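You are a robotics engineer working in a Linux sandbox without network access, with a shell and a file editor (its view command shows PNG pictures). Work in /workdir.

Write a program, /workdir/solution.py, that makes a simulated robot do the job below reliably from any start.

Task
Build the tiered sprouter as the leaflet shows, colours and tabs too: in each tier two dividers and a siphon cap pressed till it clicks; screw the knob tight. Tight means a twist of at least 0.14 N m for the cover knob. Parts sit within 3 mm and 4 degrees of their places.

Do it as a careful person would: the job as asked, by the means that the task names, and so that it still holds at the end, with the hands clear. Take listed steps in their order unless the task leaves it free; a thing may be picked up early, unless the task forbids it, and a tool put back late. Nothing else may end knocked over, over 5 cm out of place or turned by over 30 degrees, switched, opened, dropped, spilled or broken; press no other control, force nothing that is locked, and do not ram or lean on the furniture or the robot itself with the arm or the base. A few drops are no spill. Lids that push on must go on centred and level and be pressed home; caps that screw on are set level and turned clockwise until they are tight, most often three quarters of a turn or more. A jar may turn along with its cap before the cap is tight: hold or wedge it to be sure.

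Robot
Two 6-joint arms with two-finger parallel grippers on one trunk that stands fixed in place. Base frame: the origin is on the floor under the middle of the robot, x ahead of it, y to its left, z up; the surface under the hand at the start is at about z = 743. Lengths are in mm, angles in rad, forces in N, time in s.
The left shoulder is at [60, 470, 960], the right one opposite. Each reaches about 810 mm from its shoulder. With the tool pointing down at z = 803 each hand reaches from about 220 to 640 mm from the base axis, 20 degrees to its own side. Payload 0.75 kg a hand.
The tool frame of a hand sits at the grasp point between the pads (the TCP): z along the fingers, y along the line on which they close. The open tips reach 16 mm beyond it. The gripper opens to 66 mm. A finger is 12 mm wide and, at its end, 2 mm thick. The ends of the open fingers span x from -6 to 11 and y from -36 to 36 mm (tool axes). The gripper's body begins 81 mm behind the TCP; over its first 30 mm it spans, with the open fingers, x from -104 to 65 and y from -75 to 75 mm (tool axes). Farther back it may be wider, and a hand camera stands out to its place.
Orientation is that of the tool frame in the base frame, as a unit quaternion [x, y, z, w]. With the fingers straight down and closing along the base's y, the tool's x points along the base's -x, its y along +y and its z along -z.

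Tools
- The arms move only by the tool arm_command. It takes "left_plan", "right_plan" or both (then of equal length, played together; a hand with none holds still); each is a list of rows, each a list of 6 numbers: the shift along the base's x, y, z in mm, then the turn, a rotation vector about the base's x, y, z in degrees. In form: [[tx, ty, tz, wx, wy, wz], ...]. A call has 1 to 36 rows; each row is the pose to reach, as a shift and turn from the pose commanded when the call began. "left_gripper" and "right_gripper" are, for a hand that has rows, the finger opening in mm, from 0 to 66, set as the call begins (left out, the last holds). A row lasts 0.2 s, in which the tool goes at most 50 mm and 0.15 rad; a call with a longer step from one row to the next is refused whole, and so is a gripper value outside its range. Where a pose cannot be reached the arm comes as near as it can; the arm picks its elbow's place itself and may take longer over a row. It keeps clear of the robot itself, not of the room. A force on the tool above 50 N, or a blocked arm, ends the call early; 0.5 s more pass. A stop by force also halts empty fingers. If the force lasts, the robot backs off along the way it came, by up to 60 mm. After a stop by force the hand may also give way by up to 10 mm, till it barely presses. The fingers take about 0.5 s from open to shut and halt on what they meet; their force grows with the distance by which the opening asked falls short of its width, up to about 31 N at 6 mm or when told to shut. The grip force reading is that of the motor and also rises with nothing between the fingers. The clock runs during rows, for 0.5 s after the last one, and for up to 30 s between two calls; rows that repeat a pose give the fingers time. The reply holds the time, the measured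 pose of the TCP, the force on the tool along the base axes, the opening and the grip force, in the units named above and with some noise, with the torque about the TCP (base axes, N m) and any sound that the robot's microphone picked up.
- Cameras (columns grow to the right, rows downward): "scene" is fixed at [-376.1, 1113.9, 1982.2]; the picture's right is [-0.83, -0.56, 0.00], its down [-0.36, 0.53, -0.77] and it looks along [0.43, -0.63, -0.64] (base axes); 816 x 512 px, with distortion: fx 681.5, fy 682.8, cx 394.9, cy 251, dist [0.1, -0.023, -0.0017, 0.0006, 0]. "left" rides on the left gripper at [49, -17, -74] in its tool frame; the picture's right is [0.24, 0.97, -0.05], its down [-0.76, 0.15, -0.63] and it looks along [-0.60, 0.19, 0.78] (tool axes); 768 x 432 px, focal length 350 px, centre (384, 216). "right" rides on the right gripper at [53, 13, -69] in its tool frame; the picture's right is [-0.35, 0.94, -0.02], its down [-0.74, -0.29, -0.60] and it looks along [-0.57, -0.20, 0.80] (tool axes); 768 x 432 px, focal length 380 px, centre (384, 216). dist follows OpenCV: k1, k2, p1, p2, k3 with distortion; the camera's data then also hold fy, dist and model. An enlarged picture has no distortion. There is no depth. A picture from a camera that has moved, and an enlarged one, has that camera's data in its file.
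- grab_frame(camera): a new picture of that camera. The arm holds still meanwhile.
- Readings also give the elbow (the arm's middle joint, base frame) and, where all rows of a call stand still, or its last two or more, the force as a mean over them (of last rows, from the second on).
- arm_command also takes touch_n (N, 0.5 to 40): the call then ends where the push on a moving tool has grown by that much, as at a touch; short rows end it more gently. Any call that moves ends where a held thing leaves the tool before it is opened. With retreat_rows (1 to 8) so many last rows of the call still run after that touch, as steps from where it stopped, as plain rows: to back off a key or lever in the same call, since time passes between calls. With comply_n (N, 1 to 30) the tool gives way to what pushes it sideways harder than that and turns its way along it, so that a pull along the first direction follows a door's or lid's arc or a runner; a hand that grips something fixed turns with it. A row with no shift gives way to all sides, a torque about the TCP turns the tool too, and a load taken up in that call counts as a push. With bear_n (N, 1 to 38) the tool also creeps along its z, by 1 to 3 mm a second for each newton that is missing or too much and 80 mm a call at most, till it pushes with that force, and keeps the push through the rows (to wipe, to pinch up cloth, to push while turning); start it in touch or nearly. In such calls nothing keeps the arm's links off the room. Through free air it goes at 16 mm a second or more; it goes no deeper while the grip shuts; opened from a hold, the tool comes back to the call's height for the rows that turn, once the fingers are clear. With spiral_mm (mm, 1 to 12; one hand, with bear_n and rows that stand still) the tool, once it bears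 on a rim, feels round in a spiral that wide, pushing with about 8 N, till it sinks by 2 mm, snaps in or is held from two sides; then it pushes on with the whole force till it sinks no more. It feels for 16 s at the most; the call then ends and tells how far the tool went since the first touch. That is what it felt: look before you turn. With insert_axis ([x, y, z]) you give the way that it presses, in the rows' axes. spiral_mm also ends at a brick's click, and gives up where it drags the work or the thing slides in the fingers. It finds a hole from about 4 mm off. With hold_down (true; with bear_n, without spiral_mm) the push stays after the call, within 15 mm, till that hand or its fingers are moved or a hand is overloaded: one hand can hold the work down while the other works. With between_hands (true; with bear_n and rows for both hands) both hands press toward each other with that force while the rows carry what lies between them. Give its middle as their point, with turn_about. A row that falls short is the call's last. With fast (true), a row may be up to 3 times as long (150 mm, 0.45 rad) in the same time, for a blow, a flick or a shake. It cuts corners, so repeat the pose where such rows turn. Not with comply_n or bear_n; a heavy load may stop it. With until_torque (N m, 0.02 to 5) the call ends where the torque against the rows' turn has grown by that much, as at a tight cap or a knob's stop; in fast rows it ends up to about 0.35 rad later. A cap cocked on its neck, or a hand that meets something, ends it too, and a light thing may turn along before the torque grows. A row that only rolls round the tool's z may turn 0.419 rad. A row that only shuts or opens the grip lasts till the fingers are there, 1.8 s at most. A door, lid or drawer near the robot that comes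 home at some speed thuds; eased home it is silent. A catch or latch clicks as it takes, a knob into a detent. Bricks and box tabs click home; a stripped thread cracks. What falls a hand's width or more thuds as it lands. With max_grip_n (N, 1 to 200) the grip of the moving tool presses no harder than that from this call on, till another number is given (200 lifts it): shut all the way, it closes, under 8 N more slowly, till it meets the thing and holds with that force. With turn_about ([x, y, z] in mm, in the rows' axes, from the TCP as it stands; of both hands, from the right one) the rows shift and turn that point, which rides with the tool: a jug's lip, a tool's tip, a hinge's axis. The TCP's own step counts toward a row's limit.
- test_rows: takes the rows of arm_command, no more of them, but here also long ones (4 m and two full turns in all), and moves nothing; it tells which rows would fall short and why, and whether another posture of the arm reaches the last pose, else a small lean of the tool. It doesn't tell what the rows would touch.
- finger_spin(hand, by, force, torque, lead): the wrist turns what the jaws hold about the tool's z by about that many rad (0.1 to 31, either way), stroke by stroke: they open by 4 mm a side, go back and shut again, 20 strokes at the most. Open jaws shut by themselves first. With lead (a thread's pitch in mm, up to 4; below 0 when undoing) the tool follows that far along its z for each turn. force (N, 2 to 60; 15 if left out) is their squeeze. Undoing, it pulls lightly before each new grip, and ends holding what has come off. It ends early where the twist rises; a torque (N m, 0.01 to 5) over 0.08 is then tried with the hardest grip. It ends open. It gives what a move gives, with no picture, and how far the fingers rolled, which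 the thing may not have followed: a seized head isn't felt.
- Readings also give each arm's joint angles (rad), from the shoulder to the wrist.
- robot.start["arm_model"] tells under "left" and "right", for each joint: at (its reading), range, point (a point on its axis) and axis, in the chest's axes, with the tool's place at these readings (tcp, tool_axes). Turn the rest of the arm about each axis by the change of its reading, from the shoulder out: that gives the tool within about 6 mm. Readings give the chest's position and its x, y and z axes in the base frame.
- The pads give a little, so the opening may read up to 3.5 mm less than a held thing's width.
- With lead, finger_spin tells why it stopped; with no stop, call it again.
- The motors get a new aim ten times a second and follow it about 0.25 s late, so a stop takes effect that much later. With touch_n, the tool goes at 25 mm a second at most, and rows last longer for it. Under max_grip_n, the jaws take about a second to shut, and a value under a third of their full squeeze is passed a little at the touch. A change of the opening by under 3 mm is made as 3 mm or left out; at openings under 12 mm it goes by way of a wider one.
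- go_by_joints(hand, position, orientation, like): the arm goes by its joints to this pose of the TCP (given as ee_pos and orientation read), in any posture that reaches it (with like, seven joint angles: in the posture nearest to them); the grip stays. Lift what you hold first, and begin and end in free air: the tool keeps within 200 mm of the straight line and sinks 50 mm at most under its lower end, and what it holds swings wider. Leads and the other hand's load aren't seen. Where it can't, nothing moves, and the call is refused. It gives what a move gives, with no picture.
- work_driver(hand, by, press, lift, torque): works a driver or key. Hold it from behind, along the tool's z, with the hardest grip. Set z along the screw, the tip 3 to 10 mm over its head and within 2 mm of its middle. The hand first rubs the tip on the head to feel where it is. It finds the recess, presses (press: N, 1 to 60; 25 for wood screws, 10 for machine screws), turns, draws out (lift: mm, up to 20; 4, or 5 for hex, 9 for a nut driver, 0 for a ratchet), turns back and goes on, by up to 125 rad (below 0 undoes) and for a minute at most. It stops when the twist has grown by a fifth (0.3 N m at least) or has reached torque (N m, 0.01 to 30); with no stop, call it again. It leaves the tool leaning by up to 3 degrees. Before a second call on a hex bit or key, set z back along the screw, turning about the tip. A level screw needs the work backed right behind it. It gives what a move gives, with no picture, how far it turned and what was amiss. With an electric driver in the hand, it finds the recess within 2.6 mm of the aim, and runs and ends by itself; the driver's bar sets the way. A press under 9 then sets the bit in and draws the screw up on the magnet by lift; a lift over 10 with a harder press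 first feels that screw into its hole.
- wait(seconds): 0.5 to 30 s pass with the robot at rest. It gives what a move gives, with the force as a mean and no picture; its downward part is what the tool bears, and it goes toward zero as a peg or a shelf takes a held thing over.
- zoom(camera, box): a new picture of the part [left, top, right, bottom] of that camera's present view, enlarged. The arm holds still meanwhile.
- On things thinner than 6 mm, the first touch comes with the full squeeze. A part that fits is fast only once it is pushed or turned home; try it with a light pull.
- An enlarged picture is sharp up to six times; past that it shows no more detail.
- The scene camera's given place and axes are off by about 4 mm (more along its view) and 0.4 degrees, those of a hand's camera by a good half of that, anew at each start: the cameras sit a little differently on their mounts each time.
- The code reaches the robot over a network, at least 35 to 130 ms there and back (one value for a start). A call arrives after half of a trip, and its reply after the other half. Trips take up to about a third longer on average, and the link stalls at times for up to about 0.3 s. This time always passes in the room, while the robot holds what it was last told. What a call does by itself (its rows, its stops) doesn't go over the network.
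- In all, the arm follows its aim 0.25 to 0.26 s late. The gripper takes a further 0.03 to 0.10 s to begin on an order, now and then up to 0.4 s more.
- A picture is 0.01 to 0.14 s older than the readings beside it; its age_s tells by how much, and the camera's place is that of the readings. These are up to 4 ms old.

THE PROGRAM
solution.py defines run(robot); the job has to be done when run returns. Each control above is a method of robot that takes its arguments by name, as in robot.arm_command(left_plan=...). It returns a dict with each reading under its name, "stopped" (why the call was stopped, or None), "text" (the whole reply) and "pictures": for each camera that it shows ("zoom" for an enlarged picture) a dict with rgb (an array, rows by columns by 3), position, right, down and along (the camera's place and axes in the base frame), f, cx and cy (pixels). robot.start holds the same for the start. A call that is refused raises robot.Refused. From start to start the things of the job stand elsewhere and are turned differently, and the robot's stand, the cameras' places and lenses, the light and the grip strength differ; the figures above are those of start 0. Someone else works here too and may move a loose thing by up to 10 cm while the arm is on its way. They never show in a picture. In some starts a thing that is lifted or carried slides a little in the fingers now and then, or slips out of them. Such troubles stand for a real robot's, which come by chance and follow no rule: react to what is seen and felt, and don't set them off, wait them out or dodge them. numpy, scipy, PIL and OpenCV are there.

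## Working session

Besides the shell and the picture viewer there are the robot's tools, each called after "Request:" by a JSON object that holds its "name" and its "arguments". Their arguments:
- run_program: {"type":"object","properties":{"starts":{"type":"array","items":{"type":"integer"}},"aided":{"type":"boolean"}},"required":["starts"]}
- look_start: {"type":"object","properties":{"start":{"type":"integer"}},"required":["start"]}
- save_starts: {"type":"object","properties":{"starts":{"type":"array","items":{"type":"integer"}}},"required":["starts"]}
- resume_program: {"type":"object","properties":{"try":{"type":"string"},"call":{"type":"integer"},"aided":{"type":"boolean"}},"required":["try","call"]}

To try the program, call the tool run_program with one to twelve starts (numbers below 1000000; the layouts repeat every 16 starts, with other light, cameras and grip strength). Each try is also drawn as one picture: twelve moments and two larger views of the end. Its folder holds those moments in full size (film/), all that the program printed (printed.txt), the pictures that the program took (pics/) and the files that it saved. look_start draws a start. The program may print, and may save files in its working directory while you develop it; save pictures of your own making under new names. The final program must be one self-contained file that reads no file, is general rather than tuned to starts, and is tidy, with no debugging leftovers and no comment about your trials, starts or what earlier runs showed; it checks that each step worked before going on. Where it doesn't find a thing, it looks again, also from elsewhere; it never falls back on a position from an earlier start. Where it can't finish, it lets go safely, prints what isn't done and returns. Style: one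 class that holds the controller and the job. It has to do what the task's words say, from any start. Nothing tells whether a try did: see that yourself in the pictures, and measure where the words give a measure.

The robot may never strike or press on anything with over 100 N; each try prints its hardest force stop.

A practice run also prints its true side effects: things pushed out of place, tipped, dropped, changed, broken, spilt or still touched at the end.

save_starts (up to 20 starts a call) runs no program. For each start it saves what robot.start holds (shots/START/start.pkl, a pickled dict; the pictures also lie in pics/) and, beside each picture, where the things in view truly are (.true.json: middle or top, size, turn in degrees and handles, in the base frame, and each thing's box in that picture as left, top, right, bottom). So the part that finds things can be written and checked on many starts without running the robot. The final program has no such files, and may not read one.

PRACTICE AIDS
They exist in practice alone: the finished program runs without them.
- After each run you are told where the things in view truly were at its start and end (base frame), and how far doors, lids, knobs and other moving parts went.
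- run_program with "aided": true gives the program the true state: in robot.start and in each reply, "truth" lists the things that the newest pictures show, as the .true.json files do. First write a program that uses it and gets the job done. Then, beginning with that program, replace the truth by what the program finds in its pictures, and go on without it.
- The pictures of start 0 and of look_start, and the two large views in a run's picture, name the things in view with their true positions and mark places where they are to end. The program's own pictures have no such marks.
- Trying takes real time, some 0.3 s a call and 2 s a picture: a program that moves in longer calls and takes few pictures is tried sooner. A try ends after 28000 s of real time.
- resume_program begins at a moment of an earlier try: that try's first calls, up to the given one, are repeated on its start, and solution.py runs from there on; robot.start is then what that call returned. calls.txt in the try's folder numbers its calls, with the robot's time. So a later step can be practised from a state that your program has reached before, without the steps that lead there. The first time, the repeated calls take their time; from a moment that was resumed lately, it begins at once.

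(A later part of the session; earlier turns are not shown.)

```bash
cd /workdir; cat dev/p3.py
```

```text
    # ------------------------------------------------------------ moving

    def read(self, reply):
        """Takes in a reply's readings. The farther a hand has moved, the less is known of its remaining error."""
        self.reply = reply
        self.sounds += str(reply.get('heard') or '')
        for arm in self.arms:
            joints = np.delete(reply[f'{arm.name}_joint angles'], 2) * SENSES[arm.name]
            frames = links(arm.shoulder, joints)
            slopes = tool_slopes(frames)[:3]
            miss = reply[f'{arm.name}_ee_pos'] - frames[-1][:3, 3]
            joints += slopes.T @ np.linalg.solve(slopes @ slopes.T + 2e4 * np.eye(3), miss)
            if arm.joints is not None:
                kept = np.exp(-norm((joints - arm.joints) * (2, 2, 1.5, 1, 1, .5)))
                self.state[arm.at] *= kept
                self.covariance[arm.at] *= kept
                self.covariance[:, arm.at] *= kept
                self.covariance[arm.at, arm.at] += (1 - kept ** 2) * (self.doubt * WANDER) ** 2
            arm.joints, arm.load = joints, levers(frames)
            arm.width, arm.force = reply[f'{arm.name}_width'], np.array(reply[f'{arm.name}_force'])
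            for side, finger in arm.fingers.items():
                finger.home = shift(y=side * arm.width / 2)

    def other(self, arm):
        return self.right if arm is self.left else self.left

    def solve(self, arm, poses):
        """The joint readings at which the tool truly has the poses, and the strain of that (infinite: impossible)."""
        offsets, sag, stand = np.split(self.state[arm.errors], [6, 12])
        joints, stretch = joints_for(arm.shoulder + stand, poses @ inv(nudged(arm.home, self.state[arm.at])))
        joints = joints - offsets - sag * levers(links(arm.shoulder, joints))
        room = np.minimum(joints - LOWEST_JOINTS, HIGHEST_JOINTS - joints).min(-1)
        strain = 2.5 * ramp(stretch, STRETCH - 28, STRETCH) ** 2 + ramp(room, .25, 0) ** 2 + .02 * joints[..., 5] ** 2
        return joints, np.where((stretch < STRETCH) & (room > 0), strain, np.inf)

    def tool_at(self, arm, joints):
        """The tool's true poses at these joint readings."""
        offsets, sag, stand = np.split(self.state[arm.errors], [6, 12])
        true = joints + offsets + sag * levers(links(arm.shoulder, joints))
        return links(arm.shoulder + stand, true)[-1] @ nudged(arm.home, self.state[arm.at])

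    def send(self, arm, aims, **options):
        """Commands a row for each set of joint angles, with more between them where a step would be too long.

        A stop leaves both arms commanded to about where they are, and a row that falls short does so to this arm; the
        next free move shows how far off that is.
        """
        rows = []
        for start, end in zip([arm.aim, *aims], aims):
            poses = links(arm.shoulder, np.linspace(start, end, int(abs(end - start).max() / .17) + 2))[-1]
            steps = np.array([change_between(*pair) for pair in zip(poses, poses[1:])])
            count = len(steps) * max(norm(steps[:, :3], axis=1).max() / 48, norm(steps[:, 3:], axis=1).max() / .145)
            rows += list(np.linspace(start, end, int(count) + 2)[1:])
        for first in range(0, len(rows), 36):
            chunk = np.array([arm.aim, *rows[first:first + 36]])
            origin, *poses = links(arm.shoulder, chunk)[-1]
            plan = [(change_between(origin, pose) * np.repeat([1, 180 / pi], 3)).tolist() for pose in poses]
            self.read(self.robot.arm_command(**{f'{arm.name}_plan': plan}, **options))
            arm.aim = chunk[-1]
            if self.reply['stopped'] or 'out of reach' in self.reply['text']:
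                for one in self.arms if self.reply['stopped'] else [arm]:
                    one.aim, one.adrift = one.joints.copy(), True
                return False
        return True

    def go_by_joints(self, arm, joints):
        """Moves the arm in a way that leaves it with a commanded pose that is known exactly."""
        pose = links(arm.shoulder, joints)[-1]
        self.read(self.robot.go_by_joints(hand=arm.name, position=pose[:3, 3].tolist(),
                                          orientation=Rotation.from_matrix(pose[:3, :3]).as_quat().tolist(),
                                          like=np.insert(joints * SENSES[arm.name], 2, 0).tolist()))
        arm.aim, arm.adrift = joints, False

    def follow(self, arm, waypoints, pace=1., opening=None, free=True):
        """Goes through joint readings, commanding each joint as far off as its sag and friction need.

        The pace is a share of the top speed. A move that is free of contact refines what is known of the friction.
        """
        path = np.array([arm.joints, *waypoints])
        poses = links(arm.shoulder, path)[-1]
        steps = [change_between(start, end) for start, end in zip(poses, poses[1:])]
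        spans = [max(norm(step[:3]) / 44, norm(step[3:]) / .135, abs(change).max() / .16, 1e-3)
                 for step, change in zip(steps, np.diff(path, axis=0))]
        marks = np.r_[0, np.cumsum(spans)]
        times, speed = [marks[-1]], .05
        while times[-1] > speed:
            times.append(times[-1] - speed)
            speed = min(2.6 * speed, pace)
        times = np.array([0, *times[::-1]])
        rows = np.transpose([np.interp(times, marks, joint) for joint in path.T])
        legs = np.diff(path, axis=0)[np.clip(np.searchsorted(marks, times) - 1, 0, len(steps) - 1)]
        lag, aims = arm.joints - arm.aim, []
        for row, leg, up, down in zip(rows, legs, *(resting_lags(arm.shoulder, rows) + arm.bias[:, None])):
            lag = np.select([leg > 1e-9, leg < -1e-9], [up, down], np.clip(lag, .8 * up + .2 * down, .2 * up + .8 * down))
            aims.append(row - lag)
        options = {}
        if opening is not None and opening != arm.opening:
            arm.opening, options = opening, {f'{arm.name}_gripper': float(opening), 'max_grip_n': 200}
        finished = self.send(arm, [*aims, aims[-1]], **options)
        miss = arm.joints - path[-1]
        free = free and finished and norm(arm.force) < 16
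        if free and (arm.adrift or (abs(miss).max() > .05 and arm.held is not self.base)):
            arm.aim, arm.adrift = arm.aim + miss, True
        elif free and abs(miss).max() < .04:
            moved = np.array([legs[-1] > 1e-9, legs[-1] < -1e-9])
            arm.bias = np.clip(arm.bias + (.5 * moved + .15 * moved[::-1]) * miss, -.02, .02)
        return finished

    def economical(self, arm, pose):
        """Joint readings for a pose, leaving still those joints whose coarse steps would do more harm than good."""
        joints = self.solve(arm, pose)[0]
        slopes = tool_slopes(links(arm.shoulder, joints)) / np.array([.3, .3, 1., .008, .008, .005])[:, None]
        best = (np.inf, None)
        for moving in np.indices((2,) * 6).reshape(6, -1).T.astype(bool):
            change = np.zeros(6)
            change[moving] = np.linalg.lstsq(slopes[:, moving], slopes @ (joints - arm.joints), rcond=None)[0]
            cost = ((slopes @ (joints - arm.joints - change)) ** 2).sum() + ((.0011 * slopes[:, moving]) ** 2).sum()
            best = min(best, (cost, change), key=lambda choice: choice[0])
        return arm.joints + best[1]

    def glide(self, arm, pose, pace=.35, tries=1, tolerance=.5, **options):
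        """A short straight move, repeated till the tool is over the place to within the tolerance."""
        for attempt in range(tries):
            miss = change_between(self.pose(arm), pose)
            joints = self.economical(arm, pose)
            close = norm(miss[:2]) < tolerance and abs(miss[Z]) < 3 * tolerance and norm(miss[3:]) < .03 * tolerance
            if attempt and (close or (joints == arm.joints).all()):
                break
            if abs(joints - arm.joints).max() < .8:
                self.follow(arm, [joints], pace, **options)
            if self.reply['stopped']:
                break

    def grip(self, arm, opening, force=200):
        arm.opening = opening
        return self.send(arm, [arm.aim] * (2 if force == 200 else 6), max_grip_n=force,
                         **{f'{arm.name}_gripper': float(opening)})

    def sink(self, arm, depth):
        """Lowers the tool by the shoulder alone, which doesn't thrust it aside when it meets something."""
        slope = tool_slopes(links(arm.shoulder, arm.joints))[Z, 1]
        return self.follow(arm, [arm.joints - (0, depth / slope, 0, 0, 0, 0)], .05, free=False)

    def bear(self, arm, push, easing=.6):
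        """Bends the joints' springs so that the tool, which touches something, reads so many N down and less sideways."""
        lacking = ((0, 0, push) - arm.force) * (easing, easing, 1)
        bend = -lacking @ tool_slopes(links(arm.shoulder, arm.joints))[:3] / STIFFNESS
        return self.send(arm, arm.aim + np.outer((.5, 1, 1, 1, 1), bend))

    def stir(self, arm, radius, toward):
        """Commands the tool, wagging a little, once round a small circle whose middle drifts by a shift."""
        joints, angles = [0, 1, 4], np.r_[around(8), 0]
        slopes = tool_slopes(links(arm.shoulder, arm.joints))[:3, joints]
        bends = np.zeros((len(angles) + 3, 6))
        bends[:, joints] = np.outer(ramp(np.arange(len(bends)), -1, 4), np.linalg.solve(slopes, toward))
        bends[:-3, 0] += radius * np.cos(angles) / norm(slopes[:, 0])
        bends[:-3, 4] += .7 * radius * np.sin(angles) / HAND
        bends[:-3, 5] += radius * np.sin(2 * angles) / 150
        return self.send(arm, arm.aim + bends)

    def beyond(self, points, *more):
        """How far points lie beyond the area over which the parts are spread, widened to take in some more corners."""
        corners = [apply(self.placing(t), t.model.corners)[:, :2] for t in self.known() if t.parent not in self.arms]
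        corners = np.vstack([self.area, *corners])
        self.area = corners[ConvexHull(corners).vertices]
        sides = ConvexHull(np.vstack([self.area, *more])).equations
        return (points[..., :2] @ sides[:, :2].T + sides[:, 2]).max(-1)

    @staticmethod
    def distance_to(mask, points):
        """How far points lie from the cells of the ground map that the mask marks."""
        distances = MAP_CELL * (np.minimum(cv2.distanceTransform((~mask).astype('u1'), cv2.DIST_L2, 5), 500) - .5)
        cells = np.clip(np.rint((points[..., :2] - MAP_LOW) / MAP_CELL), 0, np.array(mask.shape) - 1).astype(int)
        return distances[cells[..., X], cells[..., Y]]

    def clearance(self, arm, poses, opening, load=None, but=None):
        """For each tool pose: the room round the fingers and their load, under them, round the rest of the arm, and
        toward the other hand."""
        spheres = hand_spheres(opening, arm.camera.home)
        if load:
            held = apply(inv(self.pose(arm)) @ self.placing(load), load.model.corners)
            pairs = np.random.default_rng(0).integers(len(held), size=(2, 150))
            spheres = np.vstack([spheres, np.pad(np.vstack([held, held[pairs].mean(0)]), ((0, 0), (0, 1)))])
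        forearm = apply(links(arm.shoulder, joints_for(arm.shoulder, poses)[0])[3], block((-70, -140), (0,), (0,)))
        points, radii = np.hstack([apply(poses, spheres[:, :3]), forearm]), np.r_[spheres[:, 3], 32, 32]
        height = points[..., Z] - self.level(self.table)
        beside = np.where(height < 6, self.distance_to(self.ground_votes.argmax(0) == BOARD, points), np.inf)
        room = np.where(radii > 0, height - 9, beside)
        outside = self.beyond(points, FORECOURT) - 15
        room = np.minimum(room, np.where(outside > -radii, np.maximum(.45 * height - .9 * outside, height - 290), np.inf))
        pedestal = (abs(points - arm.shoulder * (1, 1, 0)) - (108, 74, 892)).max(-1)
        room = np.min([room, pedestal, np.maximum(points[..., X] - 177, points[..., Z] - 837)], 0)
        reaching_in = but is self.fallen
        for thing in self.known():
            if thing is not load and thing is not but:
                near = norm(points - self.middle(thing), axis=-1) < 1.1 * thing.model.radius + radii + 40
                gaps = gap_to(thing.model, apply(inv(self.placing(thing)), points[near]), not (thing.fitted or reaching_in))
                room[near] = np.minimum(room[near], gaps * self.size())
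        room -= radii
        other, apart = self.other(arm), np.inf
        body = np.vstack([hand_spheres(0, other.camera.home)[:9], [0, 0, -25, 35 + other.width / 2]])
        for pose in [] if but else [self.pose(other), *other.bound_for]:
            gaps = norm(points[..., None, :] - apply(pose, body[:, :3]), axis=-1) - body[:, 3] - 15
            apart = np.minimum(apart, (gaps.min(-1) - radii).min(-1))
        return Record(fingers=room[:, radii == 0].min(-1), under=height[:, radii == 0].min(-1) - 12,
                      body=room[:, radii > 0].min(-1), apart=apart)

    def route(self, arm, pose, opening):
        """The lowest way to a pose that clears everything, or else the best one. The heavy base is kept low."""
        start, goal = self.pose(arm), self.solve(arm, pose)[0]
        lifts = [0] if arm.held is self.base else [0, 20, 40, 65, 95, 130, 170, 220, 280]
        best = Record(lack=np.inf)
        for z in np.add(min(start[Z, 3], pose[Z, 3]), lifts):
            lifted = [self.solve(arm, shift(z=z - end[Z, 3]) @ end)[0] for end in (start, pose) if z > end[Z, 3] + 5]
            waypoints = np.clip([*lifted, goal], LOWEST_JOINTS - .05, HIGHEST_JOINTS + .02)
            steps = np.vstack([np.linspace(a, b, int(abs(b - a).max() / .04) + 2)
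                               for a, b in zip([arm.joints, *waypoints], waypoints)])
            poses = self.tool_at(arm, steps)
            room = self.clearance(arm, poses, max(arm.width, opening or 0), arm.held)
            rooms = np.array([room.fingers, room.under, room.body, room.apart])
            out, back = (norm(poses[:, :2, 3] - poses[end, :2, 3], axis=1) + 60 * norm(steps[:, 3:] - steps[end, 3:], axis=1)
                         for end in (0, -1))
            wanted = np.minimum(np.minimum(rooms[:, :1] + .4 * out, rooms[:, -1:] + .4 * back) - 3, 22)
            lacks = np.maximum(wanted - rooms, 0).max(1)
            if lacks @ (4, 4, 4, 1) < best.lack - 4:
                best = Record(lack=lacks @ (4, 4, 4, 1), waypoints=waypoints, hindered=lacks[-1] > 15)
            if best.lack < 4:
                break
        return best

    def travel(self, arm, pose, opening=None):
        """Goes to a pose through free air; the other hand makes way if it has to. False if the load is lost."""
        other, arm.parked = self.other(arm), False
        for attempt in range(3):
            route = self.route(arm, pose, opening)
            if (attempt or route.hindered or route.lack > 40) and not (other.parked or other.held):
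                self.park(other)
                route = self.route(arm, pose, opening)
            goal = route.waypoints[-1]
            finished = self.follow(arm, route.waypoints, .5 if arm.held is self.base else 1, opening)
            if not self.reply['stopped'] and (finished or attempt == 2 or abs(arm.joints - goal).max() < .2):
                for joints in (goal, arm.joints):
                    with suppress(self.robot.Refused):
                        if arm.adrift:
                            self.go_by_joints(arm, joints - np.mean(resting_lags(arm.shoulder, joints), 0))
                return True
            if arm.held:
                self.grip(arm, 0)
                if not self.holding(arm.move):
                    return False
            self.glide(arm, shift(z=40) @ self.pose(arm))
        raise RuntimeError(f'the {arm.name} arm is blocked')

    def vantage(self, arm, point, distance, elevation, bearing=None, details=None):
        """A free pose from which the arm's camera sees the point between the fingers, or None.

        The details are points that the other hand should not hide when it gets to where it is bound for.
        """
        bearings, elevations, stretches = np.meshgrid(around(36), elevation + np.array([0, -7, 7, -14, 14, -25]),
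                                                      (1, 1.2, 1.5))
        poses = (shift(*point) @ turn(Z, bearings) @ turn(Y, radians(elevations - 90)) @ DOWN
                 @ shift(z=-distance * stretches) @ inv(arm.gaze))
        joints, cost = self.solve(arm, poses)
        cost += abs(elevations - elevation) / 10 + 3 * (stretches - 1) + .6 * abs(joints - arm.joints).max(-1)
        if bearing is not None:
            swings = np.arccos(np.cos(bearings[..., None] - bearing)).min(-1)
            cost += 4 * swings if details is None else 2.5 * swings ** 2
        if details is not None:
            rays = unit(apply(poses, arm.camera.home[:3, 3])[..., None, :] - details)
            middles = apply(self.other(arm).bound_for[0], BULK[:, :3]) - details[:, None]
            gaps = norm(np.cross(rays[..., None, :], middles), axis=-1) - BULK[:, 3]
            cost += 5 * ramp(gaps.min(-1), 10, -5).mean(-1)
        order = np.argsort(cost, None)[:np.isfinite(cost).sum()]
        for batch in np.array_split(order, len(order) // 12 + 1):
            choices = poses.reshape(-1, 4, 4)[batch]
            room = self.clearance(arm, choices, OPEN)
            for pose in choices[np.min([room.fingers, room.under, room.body, room.apart], 0) > 18]:
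                return pose
        return None

    def view_from(self, arm, point, distance, elevation, bearing=None, details=None):
        pose = self.vantage(arm, point, distance, elevation, bearing, details)
        return pose is not None and self.travel(arm, pose, OPEN)

    def park(self, arm):
        """Takes the hand out of the way, to in front of its shoulder."""
        opening, arm.parked = None if arm.held else OPEN, True
        self.follow(arm, self.route(arm, shift(*arm.shoulder + (290, 0, 40)) @ DOWN, opening).waypoints, opening=opening)
```

```bash
cd /workdir; sed -n 1,300p dev/p5.py
```

```text
    # ------------------------------------------------------------ choosing grips and places

    def holds(self, thing):
        """Ways to take a thing as it lies: tool poses in its frame, and the width that each spans."""
        model, pose = thing.model, self.pose(thing)
        if model.twins is not None or lean(pose) < .3:
            grips = self.sized(model.grips) @ shift(*-TIP)
            if thing.parent in self.arms:
                beside = apply(inv(self.pose(thing.parent)) @ pose @ grips, [TIP, (0, 0, -30)])[..., X] - TIP[X]
                grips = grips[abs(beside).min(1) > 40]
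            return grips, np.full(len(grips), model.across * self.size())
        tilts = np.arange(-45, 46, 7.5)
        heading = np.arctan2(pose[Y, Z], pose[X, Z])
        yaws = around(16 if lean(pose) > 2.8 else 4 if abs(lean(pose) - pi / 2) < .3 else 2)
        tips = shift((5 * abs(np.sin(radians(tilts))) - 6) * np.tan(radians(tilts))) @ pinches(shift(z=-6), tilts)
        grips = product(inv(pose) @ shift(*self.middle(thing)), turn(Z, heading + yaws), tips @ shift(*-TIP))
        return grips, np.where(abs(grips[:, Z, Y]) > .7, model.height, model.across) * self.size()

    @staticmethod
    def in_hand(thing, grips):
        """The grips, with a round thing's frame turned about its axis so that it lines up with the fingers."""
        if thing.model.twins is not None:
            return grips
        roll = np.where(abs(grips[:, Z, Y]) > .7, np.arctan2(grips[:, Y, Z], grips[:, X, Z]),
                        np.arctan2(-grips[:, X, Y], grips[:, Y, Y]))
        return turn(Z, -roll) @ grips

    def effort(self, arm, poses):
        """The cost of holding the tool at the poses and a little above them."""
        return ((self.solve(arm, poses)[1] + self.solve(arm, shift(z=45) @ poses)[1]) / 2 + 2 * (pi - lean(poses)) ** 2
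                + norm(poses[:, :2, 3] - arm.shoulder[:2], axis=1) / 500)

    def crowding(self, arm, poses, opening, thing):
        room = self.clearance(arm, poses, opening, but=thing)
        return (np.maximum(7 - room.fingers, 0) / 4) ** 3 + (np.maximum(16 - room.body, 0) / 8) ** 3

    def plan(self, thing, goals, costs=0., limit=25., but=None):
        """The cheapest way to carry the thing to one of the goal poses, with any free arm but one, or None.

        The more often a grip on the thing has failed, the more the choice varies.
        """
        takes, widths = self.holds(thing)
        grips, best = self.in_hand(thing, takes), Record(cost=limit, arm=None)
        gapes = widths + thing.model.gape - thing.model.across
        for arm, gape in [(arm, gape) for arm in self.arms if not arm.held and arm is not but for gape in set(gapes)]:
            taking = np.where(gapes == gape, self.effort(arm, self.pose(thing) @ takes), np.inf)
            taking += min(thing.fumbles, 3) * np.random.default_rng(thing.fumbles).random(len(takes))
            usable = np.flatnonzero(taking < best.cost)
            taking[usable] += self.crowding(arm, self.pose(thing) @ takes[usable], gape, thing)
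            usable = np.argsort(taking)[:min((taking < best.cost).sum(), 12000 // len(goals))]
            leaves = product(goals, grips[usable])
            totals = self.effort(arm, leaves) + (np.resize(costs, len(goals))[:, None] + taking[usable]).ravel()
            for batch in np.array_split(np.argsort(totals), len(totals) // 60 + 1):
                if not len(batch) or totals[batch[0]] >= best.cost:
                    break
                totals[batch] += self.crowding(arm, leaves[batch], gape, thing)
                if totals[batch].min() < best.cost:
                    goal, grip = divmod(batch[totals[batch].argmin()], len(usable))
                    best = Record(cost=totals[batch].min(), arm=arm, thing=thing, goal=goals[goal], gape=gape,
                                  take=takes[usable[grip]], grip=grips[usable[grip]], width=widths[usable[grip]])
        return best if best.arm else None

    def room_round(self, points, but):
        """How far points lie, seen from above, from all known things but one."""
        taken = np.zeros(CELLS.shape[:2], 'u1')
        for thing in self.known():
            if thing is not but:
                fill_hull(taken, ((apply(self.placing(thing), thing.model.corners)[:, :2] - MAP_LOW) / MAP_CELL)[:, ::-1], 1)
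        return self.distance_to(taken > 0, points)

    def evenness(self, points):
        """How far the bare table or the bare board reaches round the points."""
        return np.max([self.distance_to(self.ground_votes.argmax(0) != kind, points) for kind in (TABLE, BOARD)], 0)

    def free_spots(self, thing, arm):
        """A few places on even, bare ground in easy reach of the arm."""
        kinds, even = self.ground_votes.argmax(0), self.evenness(CELLS)
        cost = (6 * ramp(even, 30, 8) ** 2 + 3 * ramp(self.room_round(CELLS, thing), 90, 0) ** 2
                + 9 * ramp(self.beyond(CELLS), 0, 60) ** 2 + norm(CELLS - self.middle(thing)[:2], axis=2) / 400)
        reach = norm(CELLS - arm.shoulder[:2], axis=2)
        cost += ((reach - 390) / 130) ** 2
        cost[(even < 10) | (reach > 560)] = np.inf
        spots, costs = [], []
        while len(spots) < 5 and np.isfinite(cost).any():
            cell = np.unravel_index(cost.argmin(), cost.shape)
            spots.append(shift(*CELLS[cell], self.level(self.board if kinds[cell] == BOARD else self.table)))
            costs.append(cost[cell])
            cost[norm(CELLS - CELLS[cell], axis=2) < 45] = np.inf
        return np.reshape(spots, (-1, 4, 4)), np.array(costs)

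    def resting_places(self, thing, arm):
        """Poses in which to let a thing go on the ground, those into which it settles from them, and their costs."""
        spots, costs = self.free_spots(thing, arm)
        leans = radians([(0, 0), (-8, 0), (8, 0), (-16, 0), (16, 0), (-90, -90), (90, 90), (-105, -90), (105, 90)])
        leans = leans if thing.model.twins is None else leans[:1]
        goals, rests = (product(spots, turn(Z, around(12)), turn(Y, angles)) for angles in leans.T)
        for poses in (goals, rests):
            poses[:, Z, 3] += poses[:, Z, 3] - apply(self.placing(thing, poses), thing.model.corners)[..., Z].min(1)
        points = apply(self.placing(thing, rests), np.vstack([thing.model.corners * share for share in (.35, .7, 1)]))
        return goals, rests, (np.repeat(costs, 12 * len(leans)) + 15 * (lean(goals) - lean(rests)) ** 2
                              + 30 * ramp(self.room_round(points, thing).min(1), 20, 0)
                              + 10 * ramp(self.evenness(points).min(1), 10, 0))

    def site_cost(self, poses):
        """How awkward it would be for the arms to build on a base at these poses."""
        left, right = (norm(poses[:, :2, 3] - arm.shoulder[:2], axis=1) for arm in self.arms)
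        crosswise = abs((unit(poses[:, :2, 3] - self.right.shoulder[:2]) * poses[:, :2, X]).sum(1))
        rim = apply(self.placing(self.base, poses), np.vstack([rounded(78, 58, 6, 0)[::4], circle(58, 0, count=4)]))
        return ((np.maximum(left - 510, 0) / 35) ** 2 + 2 * ramp(left, 535, 550) + (np.maximum(right - 560, 0) / 70) ** 2
                + (np.maximum(right - 540, 0) * crosswise / 25) ** 2 + 12 * ramp(np.minimum(left, right), 530, 560) ** 2
                + 4 * ramp(self.room_round(rim, self.base).min(1), 35, 0) ** 2)

    def sites(self):
        """Poses for the base on bare table, and their costs."""
        here = self.pose(self.base)
        under = gap_to(BASE, apply(inv(self.placing(self.base)), np.dstack([CELLS, CELLS[..., 0] * 0 + here[Z, 3]]))) < 10
        blocked = (self.ground_votes.argmax(0) != TABLE) & ~under | (self.ground_votes.argmax(0) == BOARD) & ~under
        blocked = cv2.morphologyEx(blocked.astype('u1'), cv2.MORPH_OPEN, np.ones((5, 5))) > 0
        poses = product(shift(*np.meshgrid(np.arange(280, 520, 10), np.arange(-100, 130, 10)), here[Z, 3]),
                        turn(Z, around(24)))
        corners = apply(self.placing(self.base, poses), block(np.linspace(-78, 78, 9), np.linspace(-58, 58, 7), (0,)))
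        costs = (self.site_cost(poses) + 20 * ramp(self.distance_to(blocked, corners).min(1), 14, -2) ** 2
                 + 20 * ramp(self.beyond(poses[:, :3, 3]), -55, -20) ** 2
                 + norm(poses[:, :3, 3] - here[:3, 3], axis=1) / 200 + .3 * (1 - poses[:, :3, X] @ here[:3, X]))
        order = np.argsort(costs)[:40]
        return poses[order], costs[order]

    # ------------------------------------------------------------ handling

    def make_way(self, arm, pose):
        """Takes the other hand away if it is empty and near the pose."""
        other = self.other(arm)
        if not other.held and norm((apply(self.pose(other), (0, 0, -90)) - apply(pose, (0, 0, -90)))[:2]) < 200:
            self.park(other)

    def pick(self, move):
        """Takes the thing from the ground or the other hand. False if it has gone or isn't in the fingers."""
        arm, thing, giver = move.arm, move.thing, move.thing.parent
        pose = self.pose(thing) @ move.take
        up = unit((0, 0, 1) - pose[Z, Y] * pose[:3, Y])
        self.make_way(arm, pose)
        self.travel(arm, shift(*15 * up) @ pose @ shift(z=-42), OPEN)
        for height in (24, 0):
            seen = self.track(thing, [self.look(arm, [thing])], (1.5, 1.5, .3, 0, 0, .02), .55)
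            thing.doubted = bool(height) and not (seen or thing.doubted)
            if thing.doubted:
                self.lose(thing)
                return False
            self.glide(arm, shift(*height * up) @ self.pose(thing) @ move.take, tries=3, tolerance=.8, opening=move.gape)
        if norm((self.pose(thing) @ move.take - self.pose(arm))[:3, 3]) < 7:
            self.grip(arm, 0)
        if not max(.4 * move.width, move.width - 4) < arm.width < 1.05 * move.width + 2.8:
            self.grip(arm, move.gape)
            self.glide(arm, shift(*40 * up) @ self.pose(arm))
            thing.fumbles += 1
            self.lose(thing)
            return False
        arm.held, arm.move, move.origin, move.bias = thing, move, self.pose(thing), arm.bias.copy()
        self.put(thing, arm, self.pose(arm) @ inv(move.grip), thing.model.play, apply(self.pose(arm), TIP))
        if giver in self.arms:
            self.release(giver.move)
            giver.held = None
            self.glide(giver, self.pose(giver) @ shift(z=-50))
            self.park(giver)
        self.glide(arm, shift(z=25) @ self.pose(arm), tries=3, tolerance=4)
        return self.holding(move)

    def holding(self, move):
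        """Whether the thing is still between the fingers."""
        if move.arm.held and move.arm.width < .5 * move.width:
            move.arm.held = None
            self.lose(move.thing)
        return move.arm.held is not None

    def carrying(self, move, pose):
        """The tool's pose that gives the held thing this one, or as nearly as level as the arm can reach."""
        grip = inv(self.pose(move.thing)) @ self.pose(move.arm)
        swing = change_between(pose @ grip, pose @ move.grip) * (0, 0, 0, 1, 1, 1)
        poses = np.array([nudged(pose, share * swing) @ grip for share in np.linspace(0, 1, 9)])
        return poses[np.argmax(np.r_[np.isfinite(self.solve(move.arm, poses[:-1])[1]), True])]

    def let_go(self, move, parent, pose, deviations):
        arm = move.arm
        self.release(move)
        arm.held, arm.bias = None, move.bias
        self.put(move.thing, parent, pose, deviations)
        self.glide(arm, shift(z=45) @ self.pose(arm))

    def set_down(self, move, rest):
        """Puts the held thing on the ground at the goal, from where it settles into the resting pose."""
        arm, thing = move.arm, move.thing
        self.make_way(arm, self.carrying(move, move.goal))
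        self.travel(arm, self.carrying(move, shift(z=18) @ move.goal))
        if not self.holding(move):
            return False
        if thing.model not in (BASE, DIVIDER):
            self.track_held(thing, [self.look(arm, [thing])])
        self.glide(arm, self.carrying(move, shift(z=6) @ move.goal))
        self.glide(arm, self.carrying(move, shift(z=-1.5) @ move.goal), .1, free=False)
        level = np.inf
        while (move.goal @ move.grip)[Z, 3] + 4 < self.level(arm) < level - 2:
            level = self.level(arm)
            self.sink(arm, 4)
        surface, rise, _ = self.resting(thing)
        self.let_go(move, surface, rest, (3, 3, min(rise, 1.5), .005, .005, .05))
        self.anchor(thing, arm.camera)
        self.grip(arm, OPEN)
        if not self.track(thing, [self.look(arm, [thing])], least=.7):
            self.lose(thing)
        return thing.known

    def put_back(self, arm):
        """Sets what the arm holds down where it came from; a divider, whose rack is narrow, goes on bare ground."""
        if arm.held:
            move = arm.move
            move.goal = move.origin
            if move.thing.model is DIVIDER:
                goals, _, costs = self.resting_places(move.thing, arm)
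                costs += self.effort(arm, goals @ move.grip) + self.crowding(arm, goals @ move.grip, move.gape, move.thing)
                move.goal = goals[costs.argmin()]
            self.set_down(move, move.goal)

    def stand_by(self, move):
        """Puts the free hand where it sees the support and is out of the working hand's way."""
        watcher = self.other(move.arm)
        point = apply(self.placing(move.support), (0, 0, -15 if move.thing is self.knob else 30))
        self.make_way(watcher, shift(*point) @ DOWN)
        sweep = turn(Z, around(10 if move.thing is self.knob else 1))
        move.arm.bound_for = product(shift(z=(0, 45, 90)), self.over(move), sweep, move.grip)
        corners = move.thing.model.corners
        details = apply(self.placing(move.thing, self.over(move)), block(*np.linspace(corners.min(0), corners.max(0), 3).T))
        self.view_from(watcher, point, 310, 40, self.outward(watcher, point), details)
        move.arm.bound_for = []

    def watcher(self, move):
        """The free arm, back at its post if it had to make way."""
        if self.other(move.arm).parked:
            self.stand_by(move)
        return self.other(move.arm)

    def find_stack(self, move):
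        """Makes sure, before the working hand shades it, of where the stack stands."""
        watcher = self.watcher(move)
        for least, elevation, swing in ((.55, 55, 0), (.45, 65, .7), (.4, 50, -.7), (.35, 75, 0)):
            self.loosen(self.base, SKID)
            if self.track(move.support, [self.look(watcher, [move.support])], least=least):
                return
            point = self.middle(move.support)
            self.view_from(watcher, point, 380, elevation, self.outward(watcher, point) + swing)
            view, memory = self.look(watcher), self.remember(self.base)
            self.loosen(self.base, (40, 40, 0, 0, 0, .2))
            if not self.relocate(move.support, view, 140):
                self.recall(self.base, memory)
                self.loosen(self.base, 4 * SKID)
                self.track(move.support, [view])
            self.stand_by(move)
        raise RuntimeError(f'the {move.support.name} was not found again')

    def watch(self, move, touched=False):
        """Measures with both cameras how the thing stands to its support. False if it isn't seen."""
        views = [self.look(arm, [move.support, move.thing], 10) for arm in (self.watcher(move), move.arm)]
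        slack = 4 if touched and move.thing.model is not TIER else 1
        found = self.track_held(move.thing, views, slack) if move.arm.held else self.track(move.thing, views, least=.45)
        if found and move.support is not self.base:
            for slack in (.8 if touched else .2, 3):
                self.loosen(self.base, slack * SKID)
                if self.track(move.support, views, least=.4):
                    break
        return found

    def over(self, move, height=0.):
        """The thing's pose at some height over its place."""
        return self.pose(move.support) @ shift(z=height * self.size()) @ move.place

    def misfit(self, move):
        """How far the thing is beside its place, how high over it its highest foot is, and how much it leans."""
        model, miss = move.thing.model, change_between(self.over(move), self.pose(move.thing))
        corners = apply(inv(self.over(move)) @ self.placing(move.thing), model.corners)
        return Record(aside=norm(miss[:2]) + (model.twins is not None) * model.radius * abs(miss[5]) / 2,
                      height=miss[Z] / self.size(), top=(corners[:, Z] / self.size() - model.corners[:, Z]).max(),
                      lean=norm(miss[3:5]))

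    def steer(self, move, height, pace, aside=UPRIGHT, **options):
        self.glide(move.arm, self.carrying(move, self.over(move, height) @ aside), pace, **options)

    def line_up(self, move, height, aside, touched):
        """Brings the held thing, by sight, level and to some height over its place. False if it is lost or stays askew."""
        for _ in range(3):
            self.steer(move, height, .2, aside, tries=2, tolerance=1)
            if not (self.holding(move) and self.watch(move, touched)):
                break
            if self.misfit(move).aside < 3 and self.misfit(move).lean < .03:
                break
        return self.holding(move) and self.misfit(move).lean < .08

    def close_in(self, move, gate, aside):
        """Brings the held thing, by the joint readings, to where sinking a little takes it through the gate."""
        slope = at_point(joint_twists(links(move.arm.shoulder, move.arm.joints)), self.over(move, gate)[:3, 3])[:3, 1]
        drift = slope[:2] / slope[Z]
```

```bash
cd /workdir; sed -n 300,545p dev/p5.py; cat dev/p6.py
```

```text
        drift = slope[:2] / slope[Z]
        for step in range(7):
            miss = change_between(self.over(move, gate) @ aside, self.pose(move.thing))
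            if step and norm(miss[:2] - drift * miss[Z]) + move.thing.model.radius * abs(miss[5]) / 2 < .45 + .05 * step:
                break
            above = np.clip(miss[Z] - 1.2, 2, 5)
            self.glide(move.arm, self.carrying(move, shift(*drift * above, above) @ self.over(move, gate) @ aside), .1)

    def knob_caught(self, move):
        """Whether the held knob has caught on its thread: then the cover follows a light pull."""
        arm, start = move.arm, self.pose(move.arm)
        self.glide(arm, shift(z=4) @ start, .05, tries=2, tolerance=.6, free=False)
        lift, level, memory = self.level(arm) - start[Z, 3], self.level(self.cover), self.remember(self.cover)
        self.track(self.cover, [self.look(one, [self.cover]) for one in self.arms], (.7, .7, 4, .02, .02, .005), .4)
        rise = self.level(self.cover) - level
        self.recall(self.cover, memory)
        self.glide(arm, start, .05, free=False)
        return rise > max(lift / 2, 1)

    def is_past(self, move, gate):
        """Whether the held thing has got below the height at which its way is narrow."""
        if self.misfit(move).top < gate - 1 or move.thing is self.knob:
            self.watch(move, True)
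        if move.thing is self.knob:
            return self.knob_caught(move) or self.misfit(move).top < gate - 3.5
        return self.misfit(move).top < gate - 1.8

    def thread(self, move, gate, spread):
        """Tries, a little differently each time, to get the held thing through a narrow part of its way."""
        for attempt, aside in enumerate(shift(*spread * FEELERS.T)):
            if not self.line_up(move, gate + 6, aside, attempt > 0):
                return False
            self.close_in(move, gate, aside)
            self.sink(move.arm, self.misfit(move).height - gate + 5)
            for depth, radius in zip((3.3, 2.6, 2.6, 2.6), (*move.thing.model.stirs, 0)):
                if not self.holding(move):
                    return False
                if (self.misfit(move).height < gate - depth or not radius) and self.is_past(move, gate):
                    return True
                if radius:
                    back = (self.over(move) @ aside - self.pose(move.thing))[:2, 3]
                    self.stir(move.arm, radius, (*.7 * back, -.6))
        return False

    def lower(self, move, attempt):
        """Brings the held thing down to its place. Later attempts feel round more widely and need less to be seen."""
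        gates, spread = move.thing.model.gates, SPREADS[attempt] * (1.6 if move.thing in self.large else 1)
        self.travel(move.arm, self.carrying(move, self.over(move, gates[0] + 22)))
        if not (self.holding(move) and (self.watch(move) or attempt)):
            return False
        if not all(self.thread(move, gate, spread) for gate in gates):
            return False
        if move.thing is self.knob:
            return True
        self.steer(move, -1.5, .08, free=False)
        for push in (12, 17):
            if self.holding(move) and self.misfit(move).height > 2.5:
                self.bear(move.arm, push)
        return self.holding(move) and self.misfit(move).height < 3.2

    def snap(self, arm):
        """Pushes down harder and harder till a click is heard, or till the fingers slide."""
        level = self.level(arm)
        for push in (16, 23, 30, 36, 41):
            if not self.clicked() and not arm.adrift and self.level(arm) > level - 4:
                self.bear(arm, push)

    def clicked(self):
        return 'snap' in self.sounds or 'click' in self.sounds

    def approach(self, move):
        """Brings the handier hand, as upright as it can be, over a thing that stands in its place."""
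        grips = self.holds(move.thing)[0]
        poses = self.over(move) @ grips
        costs = np.array([self.solve(arm, shift(z=12) @ poses)[1] + self.crowding(arm, poses, move.gape, move.thing)
                          + 20 * (pi - lean(poses)) + (arm is not move.arm) for arm in self.arms])
        side, grip = np.unravel_index(costs.argmin(), costs.shape)
        changed, move.arm, move.grip = self.arms[side] is not move.arm, self.arms[side], grips[grip]
        if changed:
            self.stand_by(move)
        self.travel(move.arm, self.over(move, 45) @ move.grip, move.gape)

    def press(self, move, push):
        """Presses on a cap's bevel with both fingertips, which centre on it and drive it down as they close."""
        arm, pose = move.arm, self.over(move, 10.5) @ move.grip
        self.glide(arm, shift(z=8) @ pose, tries=2, tolerance=1, opening=22 * self.size())
        self.glide(arm, pose, .1, tries=4)
        self.grip(arm, 13 * self.size())
        self.sink(arm, 5)
        for force in (12, push):
            self.bear(arm, force)
        self.grip(arm, 9.5 * self.size())
        self.snap(arm)
        if arm.force[Z] > 14:
            self.bear(arm, 10)
        self.grip(arm, 14 * self.size())
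        self.release(move)
        self.glide(arm, shift(z=35) @ pose)

    def click_home(self, move):
        """Presses the held cap, which is on its stem, till it clicks: in the grip, then from above."""
        self.snap(move.arm)
        self.let_go(move, move.support, self.over(move), (.5, .5, .5, .008, .008, 0))
        for push in (15, 21, 27, 18, 31):
            if self.clicked():
                return True
            self.approach(move)
            self.find_stack(move)
            if not self.watch(move, True):
                self.lose(move.thing)
                return False
            self.press(move, push)
        return self.clicked()

    def watch_knob(self, move):
        """Measures the stack, which may have turned along, and the knob's height. False if the knob isn't seen."""
        views = [self.look(self.watcher(move), [*self.tiers, self.knob], 20), self.look(move.arm)]
        for thing in (*self.tiers, self.cover):
            self.put(thing, thing.parent, self.pose(thing.parent) @ thing.place, SEATED)
        turning = np.eye(len(self.state))[self.base.at[5]]
        for slack, angle in ((2, 0), (4, 0), (10, -.12), (10, -.3), (20, -.5), (20, -.7)):
            self.loosen(self.base, slack * SKID)
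            if self.track(self.cover, views, guess=angle * turning):
                break
        for tier in self.tiers[:0:-1]:
            self.track(tier, views[:1], least=.4)
        return self.track(self.knob, views, (.1, .1, 1, 0, 0, 0), .5)

    def shear(self):
        """The shift that would bring the cover straight over the middle tier."""
        return (self.pose(self.tiers[1]) - self.pose(self.cover))[:3, 3] * (1, 1, 0)

    def take_knob(self, move, roll):
        """Grips the knob on its stud with the wrist at this roll, drawing it a little toward the stack's middle."""
        arm, shear = move.arm, self.shear()
        pose = shift(*shear / max(1.3, norm(shear))) @ self.over(move, self.misfit(move).height) @ move.grip
        self.follow(arm, [np.r_[arm.joints[:5], roll]])
        self.glide(arm, pose @ turn(Z, roll - self.solve(arm, pose)[0][5]), tries=4, tolerance=.6)
        self.grip(arm, 0)

    def release(self, move):
        self.follow(move.arm, [move.arm.joints], free=False)
        self.grip(move.arm, move.gape)

    def roll(self, arm, angle):
        """Turns the wrist clockwise and returns the twist that is felt."""
        self.send(arm, [arm.aim + (0, 0, 0, 0, 0, angle)])
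        return self.reply[f'{arm.name}_torque'][Z]

    def stroke(self, move, idle):
        """Turns the knob as far as the wrist goes, in short steps when its seat is near. True once it resists."""
        arm = move.arm
        step = 2 * ROLL / (3 if self.misfit(move).height > 2.8 else 24)
        self.sink(arm, 1.5)
        for _ in range(round((ROLL - arm.joints[5]) / step)):
            if self.roll(arm, step) > idle + .06 and np.mean([self.roll(arm, .02) for _ in range(2)]) > idle + .05:
                return True
        return False

    def tighten(self, move, idle):
        """Twists the seated knob, and bears down if need be so that the stack does not turn along. True once tight."""
        arm, twists, level, width = move.arm, [0, 0], self.level(move.arm), move.arm.width
        for more in (0, 7, 0, 6, 6):
            if arm.joints[5] > ROLL or self.level(arm) < level - 6 or arm.width < width - 1:
                break
            if more:
                self.bear(arm, arm.force[Z] + more, 0)
            twists += [self.roll(arm, .04) - idle for _ in range(3)]
            if np.mean(twists[-3:]) > 1.5 * TIGHT:
                break
        return np.convolve(twists, np.ones(3) / 3).max() > 1.25 * TIGHT

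    def straighten(self, move):
        """Takes up the play that the turning has left in the stack, whose lower half has given way like its upper."""
        beyond = self.shear() / 2
        for _ in range(3):
            if norm(self.shear() + beyond) > 1.3:
                self.take_knob(move, np.clip(move.arm.joints[5], -2, 2))
                self.watch_knob(move)
                if norm(self.shear() + beyond) > 1:
                    self.glide(move.arm, shift(*self.shear() + beyond) @ self.pose(move.arm), .05, tries=2, free=False)
                self.release(move)
                self.watch_knob(move)

    def screw(self, move):
        """Lets go of the knob on its stud and screws it down, stroke by stroke. False if it has come off."""
        self.let_go(move, self.cover, self.over(move, 7), (.3, .3, 1.5, .01, .01, 0))
        self.approach(move)
        if pi - lean(move.grip) > .01:
            raise RuntimeError('the knob is too far away to be turned')
        arm, seen, tight, idle = move.arm, self.watch_knob(move), False, None
        for _ in range(14):
            if tight or not seen:
                break
            self.take_knob(move, -ROLL)
            idle = np.mean([self.roll(arm, .04) for _ in range(6)][1:]) if idle is None else idle
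            tight = self.stroke(move, idle) and self.tighten(move, idle)
            self.release(move)
            seen = self.watch_knob(move)
        if tight:
            self.straighten(move)
        self.release(move)
        self.glide(arm, shift(z=45) @ self.pose(arm))
        if not (tight or seen):
            self.lose(self.knob)
        elif not tight or self.misfit(move).height > 2.5:
            raise RuntimeError('the knob does not screw down tight')
        return tight

    def hold_aside(self, move):
        """Takes the held thing away from over the stack."""
        arm, point = move.arm, self.middle(move.support)
        if norm((self.middle(move.thing) - point)[:2]) < 130:
            clear = move.thing.model.gates[0] + 25
            self.glide(arm, shift(z=max(clear - self.misfit(move).height, 0)) @ self.pose(arm), .15)
            self.travel(arm, shift(*180 * unit((arm.shoulder - point)[:2])) @ self.over(move, clear) @ move.grip)

    def seat(self, move, attempt):
        """Sets the held thing into its place, or back on the ground if it won't go in. Tells whether it sits right."""
        arm, thing = move.arm, move.thing
        self.sounds = ''
        self.hold_aside(move)
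        self.find_stack(move)
        if not (arm.held and self.lower(move, attempt)):
            if arm.held:
                self.hold_aside(move)
            self.put_back(arm)
            return False
        if thing is self.knob:
            return self.screw(move)
        if thing.model is CAP:
            return self.click_home(move)
        self.let_go(move, move.support, self.pose(thing), (1, 1, 1.5, .02, .02, .01))
        self.grip(arm, OPEN)
        if not self.watch(move, True):
            self.view_from(arm, self.middle(thing), 250, 60)
            self.loosen(thing, (2, 2, 3, .05, .05, .03))
            if not self.watch(move, True):
                return False
        if self.misfit(move).aside > 6.5 or self.misfit(move).top > 4:
            return False
        aside = change_between(self.over(move), self.pose(thing)) * (.7, .7, 0, 0, 0, .7)
        self.put(thing, move.support, nudged(self.over(move), aside), SEATED)
        return True

    # ------------------------------------------------------------ the job

    def place_base(self):
        """Moves the base, if need be, to where both hands can work on it."""
        for _ in range(5):
            if not self.find(self.base):
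                continue
            sites, costs = self.sites()
            if self.site_cost(self.pose(self.base)[None])[0] < costs[0] + .5:
                return
            move = self.plan(self.base, sites, costs)
            if not move or (self.pick(move) and self.set_down(move, move.goal)):
                return
        raise RuntimeError('the base was not found')

    def gauge_base(self):
        """Lets each camera see the base from two sides, so that both arms agree on its place."""
        point = self.middle(self.base)
        for arm in sorted(self.arms, key=lambda arm: norm(self.pose(arm)[:3, 3] - point)):
            self.make_way(arm, shift(*point) @ DOWN)
            for swing in (-.7, .7):
                if self.view_from(arm, point, 240, 55, self.outward(arm, point) + swing):
                    self.track(self.base, [self.look(arm, [self.base])], least=.7)

    def plan_restaging(self, thing):
        """A way to move a thing to a handy spot: upright if it can be, else lying so that it can be stood up next."""
        arm = self.other(thing.parent) if thing.parent in self.arms else self.nearest_arm(self.middle(thing))
        goals, rests, costs = self.resting_places(thing, arm)
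        if thing.model.twins is None:
            lying = rests[lean(rests) > 1]
            raising = product(shift(*self.middle(thing, lying).T) @ turn(Z, np.arctan2(lying[:, Y, Z], lying[:, X, Z])),
                              turn(Y, radians(41)), BOTH_WAYS, DOWN @ shift(z=4) @ shift(*-TIP))
            raising = self.effort(arm, raising) + self.crowding(arm, raising, thing.model.gape, thing)
            costs[lean(rests) > 1] += 6 + raising.reshape(-1, 2).min(1)
        move = self.plan(thing, goals, costs, 50)
        if move:
            move.rest = rests[abs(goals - move.goal).sum((1, 2)).argmin()]
        return move

    def restage(self, things):
        """Moves the easiest of the things, none of which can be fitted from where it lies, to a better place."""
        move = min(filter(None, map(self.plan_restaging, things)), key=lambda move: move.cost, default=None)
        if things and not move:
            raise RuntimeError(f'the {things[0].name} cannot be reached')
        if move and self.pick(move):
            self.set_down(move, move.rest)

    def plan_offer(self, taker):
        """A way for the other arm to take the fallen divider by its edges and hold its upper edge out to the taker."""
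        goals = product(shift(*np.meshgrid((340, 410), np.arange(-240, 241, 60), np.arange(860, 1020, 50))),
                        turn(Z, around(12)), turn(Y, -pi / 4))
        takes = goals @ self.sized(LYING @ pinches(shift(z=14) @ turn(Z, pi / 2), 0)) @ shift(*-TIP)
        costs = (self.effort(taker, takes) + self.crowding(taker, takes, OPEN, self.fallen) + goals[:, Z, 3] / 100
                 + 3 * ramp(self.room_round(goals[:, :3, 3], self.fallen), 50, 0))
        return self.plan(self.fallen, goals, costs, 70, taker)

    def raise_divider(self, divider):
        """Looks for a divider that has fallen over, and stands it up again."""
        self.put(self.fallen, self.table, self.pose(divider), SKID)
        self.lose(self.fallen)
        if not self.find(self.fallen):
            return
        if lean(self.pose(self.fallen) @ LYING) > .8:
            move = min(filter(None, map(self.plan_offer, self.arms)), key=lambda move: move.cost, default=None)
            if not (move and self.pick(move) and self.travel(move.arm, self.carrying(move, move.goal))):
                return
            self.track_held(self.fallen, [self.look(move.arm, [self.fallen])])
        holder, self.fallen.known = self.fallen.parent, False
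        for _ in range(3):
            self.put(divider, holder, self.pose(self.fallen) @ self.sized(LYING), FALLEN.play)
            if holder in self.arms:
                self.restage([divider])
            if not (self.left.held or self.right.held):
                return
        self.lose(divider)
        self.put_back(holder)

    def choose(self, found, support, place):
        """The best way to bring one of the things to the place, or None."""
        moves = []
        for thing in found:
            if lean(self.pose(thing)) < .3:
                is_round = thing.model.twins is None
                goals = self.pose(support) @ self.sized(place) @ (turn(Z, around(24)) if is_round else thing.model.twins)
                watcher = self.other(self.nearest_arm(self.middle(thing)))
                hiding = (unit(goals[:, :2, 3] - watcher.shoulder[:2]) * goals[:, :2, Y]).sum(1) ** 2
                moves.append(self.plan(thing, goals, hiding * is_round))
        return min(filter(None, moves), key=lambda move: move.cost, default=None)

    def at_hand(self, choices, support):
        """The loose ones among the choices whose poses are sure; just that one, if one is already on the support."""
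        loose = [thing for thing in choices if not thing.fitted]
        for thing in loose:
            if (thing.disturbed or not self.known(loose)) and not self.find(thing) and thing.model is DIVIDER:
                self.raise_divider(thing)
        return [thing for thing in loose if thing.parent is support] or list(filter(self.find, self.known(loose)))

    def add(self, choices, support, place):
        """Fits one of the choices at a place on the support."""
        attempts = list(range(len(SPREADS)))
        for thing in (*choices, self.fallen):
            thing.missed = 0
        for _ in range(14):
            found = self.at_hand(choices, support)
            move = self.choose(found, support, place)
            if not move:
                self.restage(found)
                continue
            move.support, move.place = support, inv(self.pose(support)) @ move.goal
            self.stand_by(move)
            if move.thing.parent is support:
                self.find_stack(move)
            if self.pick(move) and self.seat(move, attempts.pop(0)):
                move.thing.fitted, move.thing.place = True, move.place
                return
            if not attempts:
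                break
        raise RuntimeError(f'the {choices[0].model.name} could not be fitted')

    def steps(self):
        support, place = self.base, shift(z=36)
        for tier in self.tiers:
            yield [tier], support, place
            yield self.dividers, tier, shift(-SLOT_X, 0, 8)
            yield self.dividers, tier, shift(SLOT_X, 0, 8)
            yield self.caps, tier, shift(STEM_X, 0, 10)
            support, place = tier, shift(z=34) @ turn(Z, pi)
        yield [self.cover], support, place
        yield [self.knob], self.cover, shift(z=21)

    def withdraw(self):
        """Puts back whatever is still held, and takes both hands away."""
        for arm in self.arms:
            with suppress(RuntimeError, self.robot.Refused):
                self.put_back(arm)
        for arm in self.arms:
            with suppress(self.robot.Refused):
                self.park(arm)

    def build(self):
        try:
            self.begin()
            self.survey()
            self.place_base()
            self.gauge_base()
            self.base.fitted = True
            for step in self.steps():
                self.add(*step)
            print('The sprouter is built and its knob is tight.')
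        except (RuntimeError, self.robot.Refused) as trouble:
            missing = [thing.name for thing in self.parts if not thing.fitted]
            print(f'Stopped: {trouble}. Not fitted: {", ".join(missing)}.')
        self.withdraw()


def run(robot):
    Builder(robot).build()
```

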